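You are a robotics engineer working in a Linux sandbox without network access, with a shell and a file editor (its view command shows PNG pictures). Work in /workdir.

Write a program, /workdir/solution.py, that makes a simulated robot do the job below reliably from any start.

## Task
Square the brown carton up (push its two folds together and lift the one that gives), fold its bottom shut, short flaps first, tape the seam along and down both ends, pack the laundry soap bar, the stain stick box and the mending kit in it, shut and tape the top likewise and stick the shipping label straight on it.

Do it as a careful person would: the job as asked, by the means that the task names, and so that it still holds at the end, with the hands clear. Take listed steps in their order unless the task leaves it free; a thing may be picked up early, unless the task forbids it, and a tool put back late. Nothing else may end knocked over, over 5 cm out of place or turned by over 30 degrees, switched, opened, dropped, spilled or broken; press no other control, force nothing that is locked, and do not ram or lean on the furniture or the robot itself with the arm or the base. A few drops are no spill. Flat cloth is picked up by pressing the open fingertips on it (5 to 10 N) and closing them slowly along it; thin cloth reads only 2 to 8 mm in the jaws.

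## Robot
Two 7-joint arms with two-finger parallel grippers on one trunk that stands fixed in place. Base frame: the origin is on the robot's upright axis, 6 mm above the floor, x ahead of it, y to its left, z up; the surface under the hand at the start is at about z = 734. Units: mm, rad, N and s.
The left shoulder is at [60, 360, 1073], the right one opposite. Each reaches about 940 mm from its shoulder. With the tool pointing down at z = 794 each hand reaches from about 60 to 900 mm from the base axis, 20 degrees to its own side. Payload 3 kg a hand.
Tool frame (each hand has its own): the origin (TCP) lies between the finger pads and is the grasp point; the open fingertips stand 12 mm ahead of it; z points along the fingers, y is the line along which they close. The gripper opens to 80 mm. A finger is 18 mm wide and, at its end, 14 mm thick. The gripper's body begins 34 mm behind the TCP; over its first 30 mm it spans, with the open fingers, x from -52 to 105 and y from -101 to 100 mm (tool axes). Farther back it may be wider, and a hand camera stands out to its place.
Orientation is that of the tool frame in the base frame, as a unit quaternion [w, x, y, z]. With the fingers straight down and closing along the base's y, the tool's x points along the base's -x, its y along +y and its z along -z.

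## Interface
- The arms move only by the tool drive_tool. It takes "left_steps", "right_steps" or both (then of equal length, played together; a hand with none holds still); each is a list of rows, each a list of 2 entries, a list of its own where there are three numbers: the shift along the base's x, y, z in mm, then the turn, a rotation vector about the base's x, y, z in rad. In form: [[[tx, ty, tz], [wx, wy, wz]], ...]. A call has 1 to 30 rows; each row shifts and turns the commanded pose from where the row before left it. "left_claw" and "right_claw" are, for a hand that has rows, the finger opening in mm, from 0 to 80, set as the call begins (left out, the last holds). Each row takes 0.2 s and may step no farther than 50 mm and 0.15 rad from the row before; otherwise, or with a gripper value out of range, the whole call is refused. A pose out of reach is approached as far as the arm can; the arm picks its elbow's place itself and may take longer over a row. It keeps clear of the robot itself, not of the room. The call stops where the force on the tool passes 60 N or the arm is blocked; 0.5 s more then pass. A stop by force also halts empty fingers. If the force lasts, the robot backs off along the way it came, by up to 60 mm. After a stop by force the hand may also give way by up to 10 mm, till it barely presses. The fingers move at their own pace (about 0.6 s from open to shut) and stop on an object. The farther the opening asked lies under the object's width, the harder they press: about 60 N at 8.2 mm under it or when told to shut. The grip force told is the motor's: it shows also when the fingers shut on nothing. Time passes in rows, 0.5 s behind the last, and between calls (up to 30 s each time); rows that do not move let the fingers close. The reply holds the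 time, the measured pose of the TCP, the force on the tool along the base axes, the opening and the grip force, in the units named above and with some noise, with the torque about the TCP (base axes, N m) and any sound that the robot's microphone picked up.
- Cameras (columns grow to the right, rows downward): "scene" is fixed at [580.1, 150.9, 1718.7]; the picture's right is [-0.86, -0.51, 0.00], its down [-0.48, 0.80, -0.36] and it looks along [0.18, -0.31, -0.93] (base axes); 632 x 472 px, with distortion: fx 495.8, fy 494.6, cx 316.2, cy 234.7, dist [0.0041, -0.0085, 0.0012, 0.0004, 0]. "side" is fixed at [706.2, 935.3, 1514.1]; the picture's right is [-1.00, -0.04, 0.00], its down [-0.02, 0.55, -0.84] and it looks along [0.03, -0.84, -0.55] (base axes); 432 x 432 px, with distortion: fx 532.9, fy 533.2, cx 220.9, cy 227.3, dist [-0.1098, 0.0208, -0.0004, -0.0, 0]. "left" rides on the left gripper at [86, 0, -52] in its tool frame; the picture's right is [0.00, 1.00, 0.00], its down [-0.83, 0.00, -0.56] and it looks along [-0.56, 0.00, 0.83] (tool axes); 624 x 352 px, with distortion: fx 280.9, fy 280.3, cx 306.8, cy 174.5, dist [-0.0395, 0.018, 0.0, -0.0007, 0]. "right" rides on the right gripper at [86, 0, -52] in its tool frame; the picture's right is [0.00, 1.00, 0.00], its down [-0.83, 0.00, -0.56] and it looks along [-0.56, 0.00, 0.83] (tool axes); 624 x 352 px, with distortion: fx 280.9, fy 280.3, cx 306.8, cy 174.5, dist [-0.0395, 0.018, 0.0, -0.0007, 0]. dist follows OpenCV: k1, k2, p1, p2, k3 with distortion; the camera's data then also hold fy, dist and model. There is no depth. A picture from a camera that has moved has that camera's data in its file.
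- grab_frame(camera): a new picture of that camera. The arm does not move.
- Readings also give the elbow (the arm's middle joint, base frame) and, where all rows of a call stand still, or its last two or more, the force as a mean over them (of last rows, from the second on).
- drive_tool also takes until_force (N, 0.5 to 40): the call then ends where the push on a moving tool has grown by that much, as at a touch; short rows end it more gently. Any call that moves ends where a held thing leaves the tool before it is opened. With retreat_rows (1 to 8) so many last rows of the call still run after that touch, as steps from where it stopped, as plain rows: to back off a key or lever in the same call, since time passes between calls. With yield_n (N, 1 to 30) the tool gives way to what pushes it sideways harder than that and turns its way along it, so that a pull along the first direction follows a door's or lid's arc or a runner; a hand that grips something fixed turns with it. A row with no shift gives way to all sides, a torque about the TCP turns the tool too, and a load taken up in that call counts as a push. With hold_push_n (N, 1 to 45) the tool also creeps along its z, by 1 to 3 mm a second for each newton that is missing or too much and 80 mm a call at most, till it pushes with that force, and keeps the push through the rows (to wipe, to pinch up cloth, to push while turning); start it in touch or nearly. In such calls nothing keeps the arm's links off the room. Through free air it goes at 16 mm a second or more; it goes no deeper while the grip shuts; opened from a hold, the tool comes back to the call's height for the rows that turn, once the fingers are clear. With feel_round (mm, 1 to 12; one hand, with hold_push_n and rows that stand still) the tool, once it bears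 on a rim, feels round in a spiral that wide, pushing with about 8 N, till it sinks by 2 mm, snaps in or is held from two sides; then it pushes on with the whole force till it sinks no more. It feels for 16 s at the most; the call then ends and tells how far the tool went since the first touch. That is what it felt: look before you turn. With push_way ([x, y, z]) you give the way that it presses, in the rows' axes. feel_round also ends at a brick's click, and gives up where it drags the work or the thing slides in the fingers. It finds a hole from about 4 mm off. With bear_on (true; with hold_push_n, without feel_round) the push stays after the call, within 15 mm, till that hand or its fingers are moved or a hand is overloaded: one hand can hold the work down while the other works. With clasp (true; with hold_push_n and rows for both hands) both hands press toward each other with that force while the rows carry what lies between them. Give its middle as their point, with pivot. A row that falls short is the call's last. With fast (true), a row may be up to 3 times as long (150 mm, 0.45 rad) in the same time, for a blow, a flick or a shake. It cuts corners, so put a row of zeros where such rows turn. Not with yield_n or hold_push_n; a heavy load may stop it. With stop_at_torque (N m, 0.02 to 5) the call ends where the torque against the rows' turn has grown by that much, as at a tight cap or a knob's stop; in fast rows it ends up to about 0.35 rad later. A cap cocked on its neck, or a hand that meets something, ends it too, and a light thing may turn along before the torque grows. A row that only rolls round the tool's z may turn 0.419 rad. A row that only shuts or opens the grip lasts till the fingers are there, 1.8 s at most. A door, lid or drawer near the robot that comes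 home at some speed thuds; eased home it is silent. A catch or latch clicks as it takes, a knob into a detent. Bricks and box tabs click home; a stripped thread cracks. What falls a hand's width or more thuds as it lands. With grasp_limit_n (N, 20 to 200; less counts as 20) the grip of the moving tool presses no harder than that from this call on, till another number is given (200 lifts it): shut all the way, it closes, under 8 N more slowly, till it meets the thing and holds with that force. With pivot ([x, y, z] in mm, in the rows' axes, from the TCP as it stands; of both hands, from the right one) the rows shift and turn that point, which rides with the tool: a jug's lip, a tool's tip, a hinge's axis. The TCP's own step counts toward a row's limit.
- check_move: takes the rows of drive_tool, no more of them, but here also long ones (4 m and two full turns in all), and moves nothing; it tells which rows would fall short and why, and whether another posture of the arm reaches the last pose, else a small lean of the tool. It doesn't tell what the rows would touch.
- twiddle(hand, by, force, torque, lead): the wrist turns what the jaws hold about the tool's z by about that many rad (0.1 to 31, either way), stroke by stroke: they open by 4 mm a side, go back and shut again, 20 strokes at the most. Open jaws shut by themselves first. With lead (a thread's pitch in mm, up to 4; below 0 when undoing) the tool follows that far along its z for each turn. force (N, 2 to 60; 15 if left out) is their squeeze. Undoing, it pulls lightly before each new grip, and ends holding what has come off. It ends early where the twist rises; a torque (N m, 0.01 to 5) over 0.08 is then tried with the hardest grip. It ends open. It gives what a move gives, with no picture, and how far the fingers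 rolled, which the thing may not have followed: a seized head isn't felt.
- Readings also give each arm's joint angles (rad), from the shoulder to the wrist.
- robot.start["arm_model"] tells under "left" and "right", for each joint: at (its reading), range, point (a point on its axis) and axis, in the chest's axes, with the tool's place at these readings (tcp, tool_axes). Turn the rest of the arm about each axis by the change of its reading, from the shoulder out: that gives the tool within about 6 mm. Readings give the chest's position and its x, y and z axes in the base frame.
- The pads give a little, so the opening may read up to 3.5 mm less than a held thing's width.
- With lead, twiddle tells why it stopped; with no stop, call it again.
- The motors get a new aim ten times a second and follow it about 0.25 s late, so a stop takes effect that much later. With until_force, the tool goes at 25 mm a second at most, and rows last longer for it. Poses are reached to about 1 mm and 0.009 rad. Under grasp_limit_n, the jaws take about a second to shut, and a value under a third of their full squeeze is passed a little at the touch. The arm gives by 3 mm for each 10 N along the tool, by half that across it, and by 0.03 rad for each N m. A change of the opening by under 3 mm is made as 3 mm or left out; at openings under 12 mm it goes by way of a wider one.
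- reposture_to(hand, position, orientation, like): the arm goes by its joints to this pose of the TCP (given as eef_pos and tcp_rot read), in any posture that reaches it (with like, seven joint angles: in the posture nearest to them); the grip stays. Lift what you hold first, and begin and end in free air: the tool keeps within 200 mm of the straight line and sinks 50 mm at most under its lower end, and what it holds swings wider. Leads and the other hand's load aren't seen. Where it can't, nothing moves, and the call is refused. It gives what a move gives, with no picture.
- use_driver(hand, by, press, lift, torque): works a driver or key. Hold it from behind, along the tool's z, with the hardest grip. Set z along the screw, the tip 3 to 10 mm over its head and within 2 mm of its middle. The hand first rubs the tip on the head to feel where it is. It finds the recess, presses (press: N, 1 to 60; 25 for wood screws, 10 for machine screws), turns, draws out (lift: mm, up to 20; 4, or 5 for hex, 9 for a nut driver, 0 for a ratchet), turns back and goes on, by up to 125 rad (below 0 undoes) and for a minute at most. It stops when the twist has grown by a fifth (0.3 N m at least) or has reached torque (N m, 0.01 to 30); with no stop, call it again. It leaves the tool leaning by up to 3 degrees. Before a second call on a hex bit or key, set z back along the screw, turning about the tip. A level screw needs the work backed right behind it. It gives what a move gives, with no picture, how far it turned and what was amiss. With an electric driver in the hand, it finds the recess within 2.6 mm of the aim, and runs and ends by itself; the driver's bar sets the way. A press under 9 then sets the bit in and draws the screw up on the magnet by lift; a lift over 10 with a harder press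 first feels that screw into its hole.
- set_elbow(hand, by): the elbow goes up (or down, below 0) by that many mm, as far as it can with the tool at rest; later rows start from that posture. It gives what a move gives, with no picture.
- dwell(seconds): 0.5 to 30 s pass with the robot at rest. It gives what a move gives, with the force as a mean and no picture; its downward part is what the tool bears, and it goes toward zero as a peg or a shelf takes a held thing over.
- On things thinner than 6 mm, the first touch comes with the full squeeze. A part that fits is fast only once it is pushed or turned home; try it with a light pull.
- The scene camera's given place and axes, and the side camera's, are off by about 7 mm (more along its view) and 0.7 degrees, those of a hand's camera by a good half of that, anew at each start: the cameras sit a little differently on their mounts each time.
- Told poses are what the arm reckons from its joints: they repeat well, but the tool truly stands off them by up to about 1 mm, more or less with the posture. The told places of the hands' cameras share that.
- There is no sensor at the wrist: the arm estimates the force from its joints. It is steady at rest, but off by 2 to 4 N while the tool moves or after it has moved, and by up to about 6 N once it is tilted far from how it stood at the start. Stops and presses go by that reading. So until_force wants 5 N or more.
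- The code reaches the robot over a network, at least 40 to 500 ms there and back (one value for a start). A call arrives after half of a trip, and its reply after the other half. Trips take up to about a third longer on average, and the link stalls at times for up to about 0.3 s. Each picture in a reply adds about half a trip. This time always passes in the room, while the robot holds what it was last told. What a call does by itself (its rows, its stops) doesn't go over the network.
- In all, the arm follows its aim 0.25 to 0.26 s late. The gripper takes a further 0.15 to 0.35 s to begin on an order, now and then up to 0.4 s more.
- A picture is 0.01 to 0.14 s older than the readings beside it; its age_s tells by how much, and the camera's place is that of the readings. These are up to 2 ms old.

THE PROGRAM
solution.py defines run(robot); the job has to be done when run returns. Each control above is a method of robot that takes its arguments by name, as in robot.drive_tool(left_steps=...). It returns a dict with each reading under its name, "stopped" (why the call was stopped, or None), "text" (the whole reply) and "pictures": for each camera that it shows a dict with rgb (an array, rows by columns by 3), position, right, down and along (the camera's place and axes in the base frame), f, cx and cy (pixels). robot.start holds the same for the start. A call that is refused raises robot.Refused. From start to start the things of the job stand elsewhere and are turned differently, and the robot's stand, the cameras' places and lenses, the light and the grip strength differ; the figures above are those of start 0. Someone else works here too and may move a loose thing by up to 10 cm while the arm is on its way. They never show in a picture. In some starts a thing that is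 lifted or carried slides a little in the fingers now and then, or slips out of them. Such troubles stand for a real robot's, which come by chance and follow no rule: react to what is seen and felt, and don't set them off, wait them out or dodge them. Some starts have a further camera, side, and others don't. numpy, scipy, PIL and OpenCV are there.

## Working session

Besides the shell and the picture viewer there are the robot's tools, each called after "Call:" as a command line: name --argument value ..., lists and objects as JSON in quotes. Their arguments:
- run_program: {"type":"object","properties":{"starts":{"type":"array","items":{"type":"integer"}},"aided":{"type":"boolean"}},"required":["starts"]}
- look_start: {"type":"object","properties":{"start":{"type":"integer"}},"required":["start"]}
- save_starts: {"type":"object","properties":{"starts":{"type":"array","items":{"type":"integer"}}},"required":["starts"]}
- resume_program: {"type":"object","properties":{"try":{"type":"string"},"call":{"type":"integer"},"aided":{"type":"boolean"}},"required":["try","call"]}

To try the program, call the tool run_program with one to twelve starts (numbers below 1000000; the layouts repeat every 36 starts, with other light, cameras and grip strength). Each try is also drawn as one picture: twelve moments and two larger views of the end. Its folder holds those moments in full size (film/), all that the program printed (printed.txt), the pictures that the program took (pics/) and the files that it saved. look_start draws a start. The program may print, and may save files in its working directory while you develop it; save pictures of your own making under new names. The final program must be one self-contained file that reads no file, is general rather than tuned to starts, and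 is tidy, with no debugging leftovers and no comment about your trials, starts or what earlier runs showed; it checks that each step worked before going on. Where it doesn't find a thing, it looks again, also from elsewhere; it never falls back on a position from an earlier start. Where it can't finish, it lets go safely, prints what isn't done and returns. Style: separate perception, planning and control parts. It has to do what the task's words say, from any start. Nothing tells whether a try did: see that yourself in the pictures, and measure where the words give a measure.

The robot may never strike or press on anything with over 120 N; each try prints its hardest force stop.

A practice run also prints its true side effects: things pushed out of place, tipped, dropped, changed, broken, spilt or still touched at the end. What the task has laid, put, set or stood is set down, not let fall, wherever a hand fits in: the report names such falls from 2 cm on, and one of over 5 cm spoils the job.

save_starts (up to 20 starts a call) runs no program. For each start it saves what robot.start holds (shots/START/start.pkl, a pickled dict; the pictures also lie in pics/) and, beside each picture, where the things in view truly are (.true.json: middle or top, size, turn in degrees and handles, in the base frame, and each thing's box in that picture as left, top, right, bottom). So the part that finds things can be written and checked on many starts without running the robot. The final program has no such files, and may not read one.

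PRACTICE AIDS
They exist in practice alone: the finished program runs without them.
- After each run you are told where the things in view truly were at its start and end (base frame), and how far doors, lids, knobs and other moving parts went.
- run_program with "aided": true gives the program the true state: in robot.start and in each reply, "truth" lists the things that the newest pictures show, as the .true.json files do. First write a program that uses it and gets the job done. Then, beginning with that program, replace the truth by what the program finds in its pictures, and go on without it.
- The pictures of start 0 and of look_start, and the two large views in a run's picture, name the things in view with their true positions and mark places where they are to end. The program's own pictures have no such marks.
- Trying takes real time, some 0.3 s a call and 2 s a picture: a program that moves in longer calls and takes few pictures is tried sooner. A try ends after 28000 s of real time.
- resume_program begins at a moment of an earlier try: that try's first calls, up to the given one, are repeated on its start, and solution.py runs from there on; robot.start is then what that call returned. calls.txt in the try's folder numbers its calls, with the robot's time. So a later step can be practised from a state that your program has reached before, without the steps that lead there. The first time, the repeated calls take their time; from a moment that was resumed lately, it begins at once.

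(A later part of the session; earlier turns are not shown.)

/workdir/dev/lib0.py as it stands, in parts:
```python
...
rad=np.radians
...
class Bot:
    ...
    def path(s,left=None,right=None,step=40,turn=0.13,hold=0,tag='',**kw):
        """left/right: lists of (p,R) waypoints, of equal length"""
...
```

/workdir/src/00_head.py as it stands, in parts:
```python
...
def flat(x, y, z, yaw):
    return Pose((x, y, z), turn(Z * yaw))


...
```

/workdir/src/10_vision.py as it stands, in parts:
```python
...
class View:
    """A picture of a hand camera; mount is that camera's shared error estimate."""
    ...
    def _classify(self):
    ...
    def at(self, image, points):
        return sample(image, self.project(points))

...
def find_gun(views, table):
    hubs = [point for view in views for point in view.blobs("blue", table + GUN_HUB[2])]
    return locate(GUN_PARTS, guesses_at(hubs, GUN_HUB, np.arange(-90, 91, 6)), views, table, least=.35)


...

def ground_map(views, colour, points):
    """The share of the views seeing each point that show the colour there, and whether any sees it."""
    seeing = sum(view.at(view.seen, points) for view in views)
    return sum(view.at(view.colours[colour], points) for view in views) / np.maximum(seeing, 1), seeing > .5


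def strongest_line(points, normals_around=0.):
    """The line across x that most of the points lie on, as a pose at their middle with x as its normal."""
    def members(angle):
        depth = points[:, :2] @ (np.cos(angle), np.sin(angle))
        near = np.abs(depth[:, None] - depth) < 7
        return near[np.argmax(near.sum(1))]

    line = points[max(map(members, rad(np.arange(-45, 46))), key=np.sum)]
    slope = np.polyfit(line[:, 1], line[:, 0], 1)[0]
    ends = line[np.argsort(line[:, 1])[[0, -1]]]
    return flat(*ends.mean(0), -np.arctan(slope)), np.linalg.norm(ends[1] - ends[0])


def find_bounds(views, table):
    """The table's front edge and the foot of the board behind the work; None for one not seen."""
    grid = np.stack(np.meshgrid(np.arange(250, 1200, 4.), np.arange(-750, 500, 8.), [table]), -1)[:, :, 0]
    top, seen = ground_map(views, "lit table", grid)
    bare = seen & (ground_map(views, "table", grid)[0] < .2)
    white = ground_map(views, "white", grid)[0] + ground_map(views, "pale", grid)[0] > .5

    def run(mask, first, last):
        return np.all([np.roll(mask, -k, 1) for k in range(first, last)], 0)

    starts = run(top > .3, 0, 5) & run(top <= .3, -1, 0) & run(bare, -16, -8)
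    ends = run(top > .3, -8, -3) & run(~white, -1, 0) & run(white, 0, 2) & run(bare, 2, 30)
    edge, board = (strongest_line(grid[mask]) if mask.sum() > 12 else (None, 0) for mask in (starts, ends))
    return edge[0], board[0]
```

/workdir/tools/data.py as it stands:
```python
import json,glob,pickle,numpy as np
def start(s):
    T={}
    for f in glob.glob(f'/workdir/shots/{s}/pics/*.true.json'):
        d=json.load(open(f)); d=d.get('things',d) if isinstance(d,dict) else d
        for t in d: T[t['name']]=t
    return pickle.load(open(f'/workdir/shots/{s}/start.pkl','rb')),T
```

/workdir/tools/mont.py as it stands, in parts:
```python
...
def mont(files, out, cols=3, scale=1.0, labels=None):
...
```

View /workdir/v/a.png

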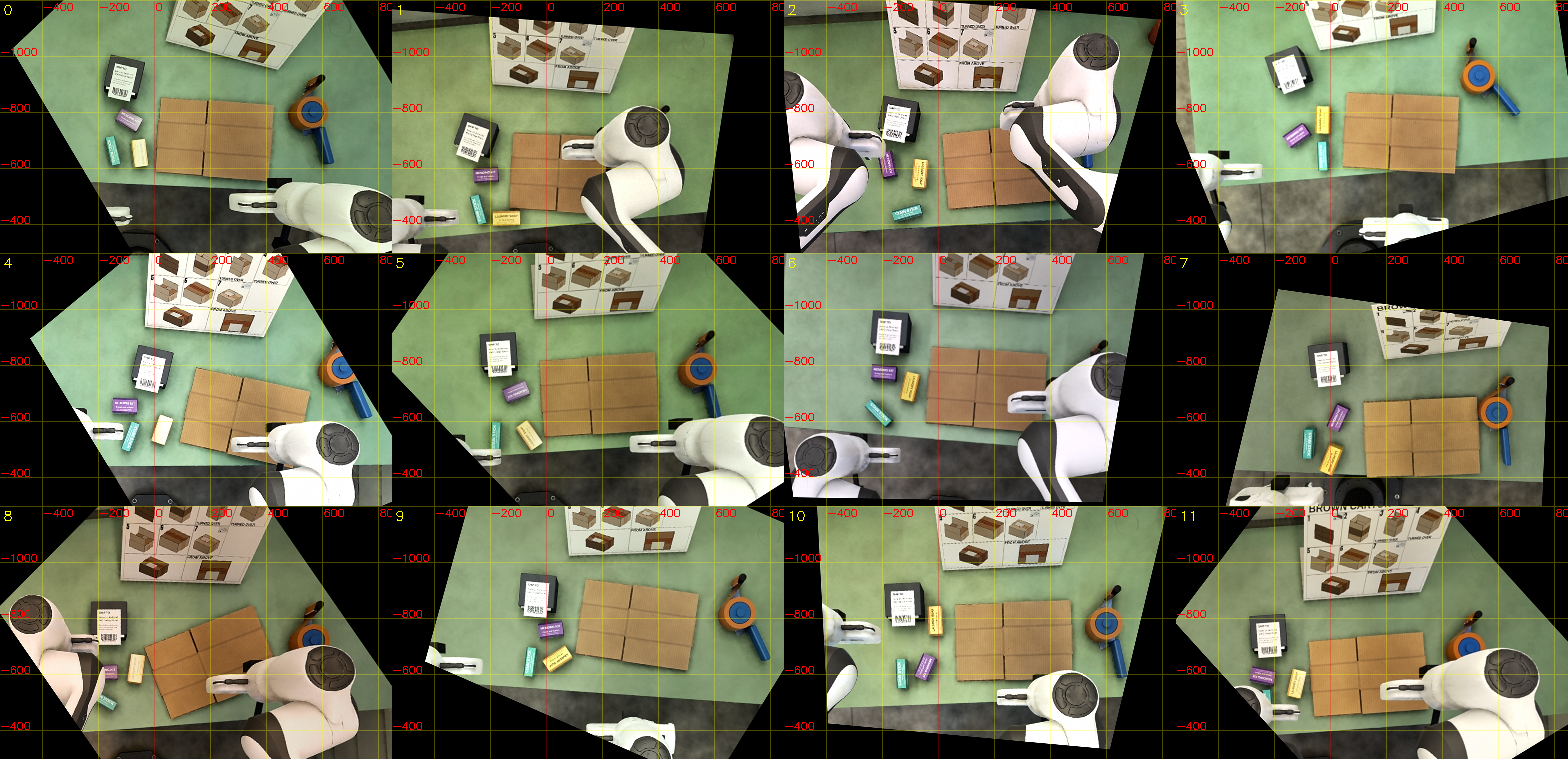

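```bash
cd /workdir && python3 - <<'E'
import re
s=open('src/10_vision.py').read()
i=s.index('def ground_map')
s=s[:i]+'''def ground_map(views, colour, points):
    """The share of the views seeing each point that show the colour there."""
    seeing = sum(view.at(view.seen, points) for view in views)
    return sum(view.at(view.colours[colour], points) for view in views) / np.maximum(seeing, 1)


def ground_grid(table):
    return np.stack(np.meshgrid(np.arange(250, 1300, 4.), np.arange(-900, 700, 4.), [table]), -1)[:, :, 0]


def find_table_top(views, table):
    """The convex outline of the table's top as far as it is seen, or None."""
    grid = ground_grid(table)
    top = cv2.morphologyEx(np.uint8(ground_map(views, "lit table", grid) > .3), cv2.MORPH_OPEN, np.ones((9, 9)))
    _, patches, stats, _ = cv2.connectedComponentsWithStats(top)
    large = (stats[:, cv2.CC_STAT_AREA] > 2500)[patches] & (top > 0)
    return cv2.convexHull(np.float32(grid[large][:, :2])) if large.any() else None


def find_board(views, table):
    """The middle of the foot of the instruction board, x toward its back, or None."""
    grid = ground_grid(table)[::2]
    top = ground_map(views, "table", grid)
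    white = ground_map(views, "white", grid) + ground_map(views, "pale", grid) > .5

    def run(mask, first, last):
        return np.all([np.roll(mask, -k, 1) for k in range(first, last)], 0)

    def members(angle):
        depth = points[:, :2] @ (np.cos(angle), np.sin(angle))
        near = np.abs(depth[:, None] - depth) < 7
        return near[np.argmax(near.sum(1))]

    points = grid[run(top > .3, -8, -3) & run(~white, -1, 0) & run(white, 0, 2) & run(top < .2, 2, 30)]
    if len(points) < 15:
        return None
    line = points[max(map(members, rad(np.arange(-40, 41))), key=np.sum)]
    slope = np.polyfit(line[:, 1], line[:, 0], 1)[0]
    return flat(*line.mean(0), -np.arctan(slope))
'''
open('src/10_vision.py','w').write(s)
E
cat > tools/mklay.py <<'E'
import sys; sys.path[:0]=['/workdir/tools']
from pv import *
out={}; ims=[]
for s in range(36):
    st,T=start(s); z=T['brown carton']['centre'][2]-2
    V={h:View(p,np.zeros(6),80) for h,p in st['pictures'].items()}
    for h in V:
        if h not in HANDS: V[h].seen[:]=True; V[h].colours=V[h]._classify()
    P=lambda n,o=0: flat(*T[n]['centre'][:2],z,rad(T[n]['yaw']+o))
    G=P('blue tape gun') if 'blue tape gun' in T else next((g for g in (find_gun([V[h]],z) for h in ('scene','right','side') if h in V) if g),None)
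    B=find_board([V['left'],V['right']],z) or find_board([V['scene']],z)
    top=find_table_top(list(V.values()),z)
    t=lambda p: None if p is None else (*p.p,p.yaw)
    out[s]=dict(table=z,carton=t(P('brown carton',90)),label=t(P('shipping label',90)),gun=t(G),board=t(B),top=top,goods={n:t(P(n)) for n in GOODS})
    from top import top as tv
    im=tv(s); px=lambda Q: np.int32(np.c_[(550-Q[:,1])*.28,(1200-Q[:,0])*.28])
    cv2.polylines(im,[px(top[:,0])],True,(255,255,0),1)
    if B: cv2.polylines(im,[px(B(np.array([[0,-210,0],[0,210,0]])))],False,(255,0,255),2)
    if G: cv2.polylines(im,[px(G(np.array([[-153,-18,0],[-22,-18,0],[39,9,0],[141,-50,0]])))],False,(255,255,255),1)
    ims.append(im)
pickle.dump(out,open('/workdir/dev/layouts.pkl','wb'))
mont(ims,'/workdir/v/a.png',6,.8,[str(s) for s in range(36)])
E
python3 tools/mklay.py
```

```text
(no output)
```

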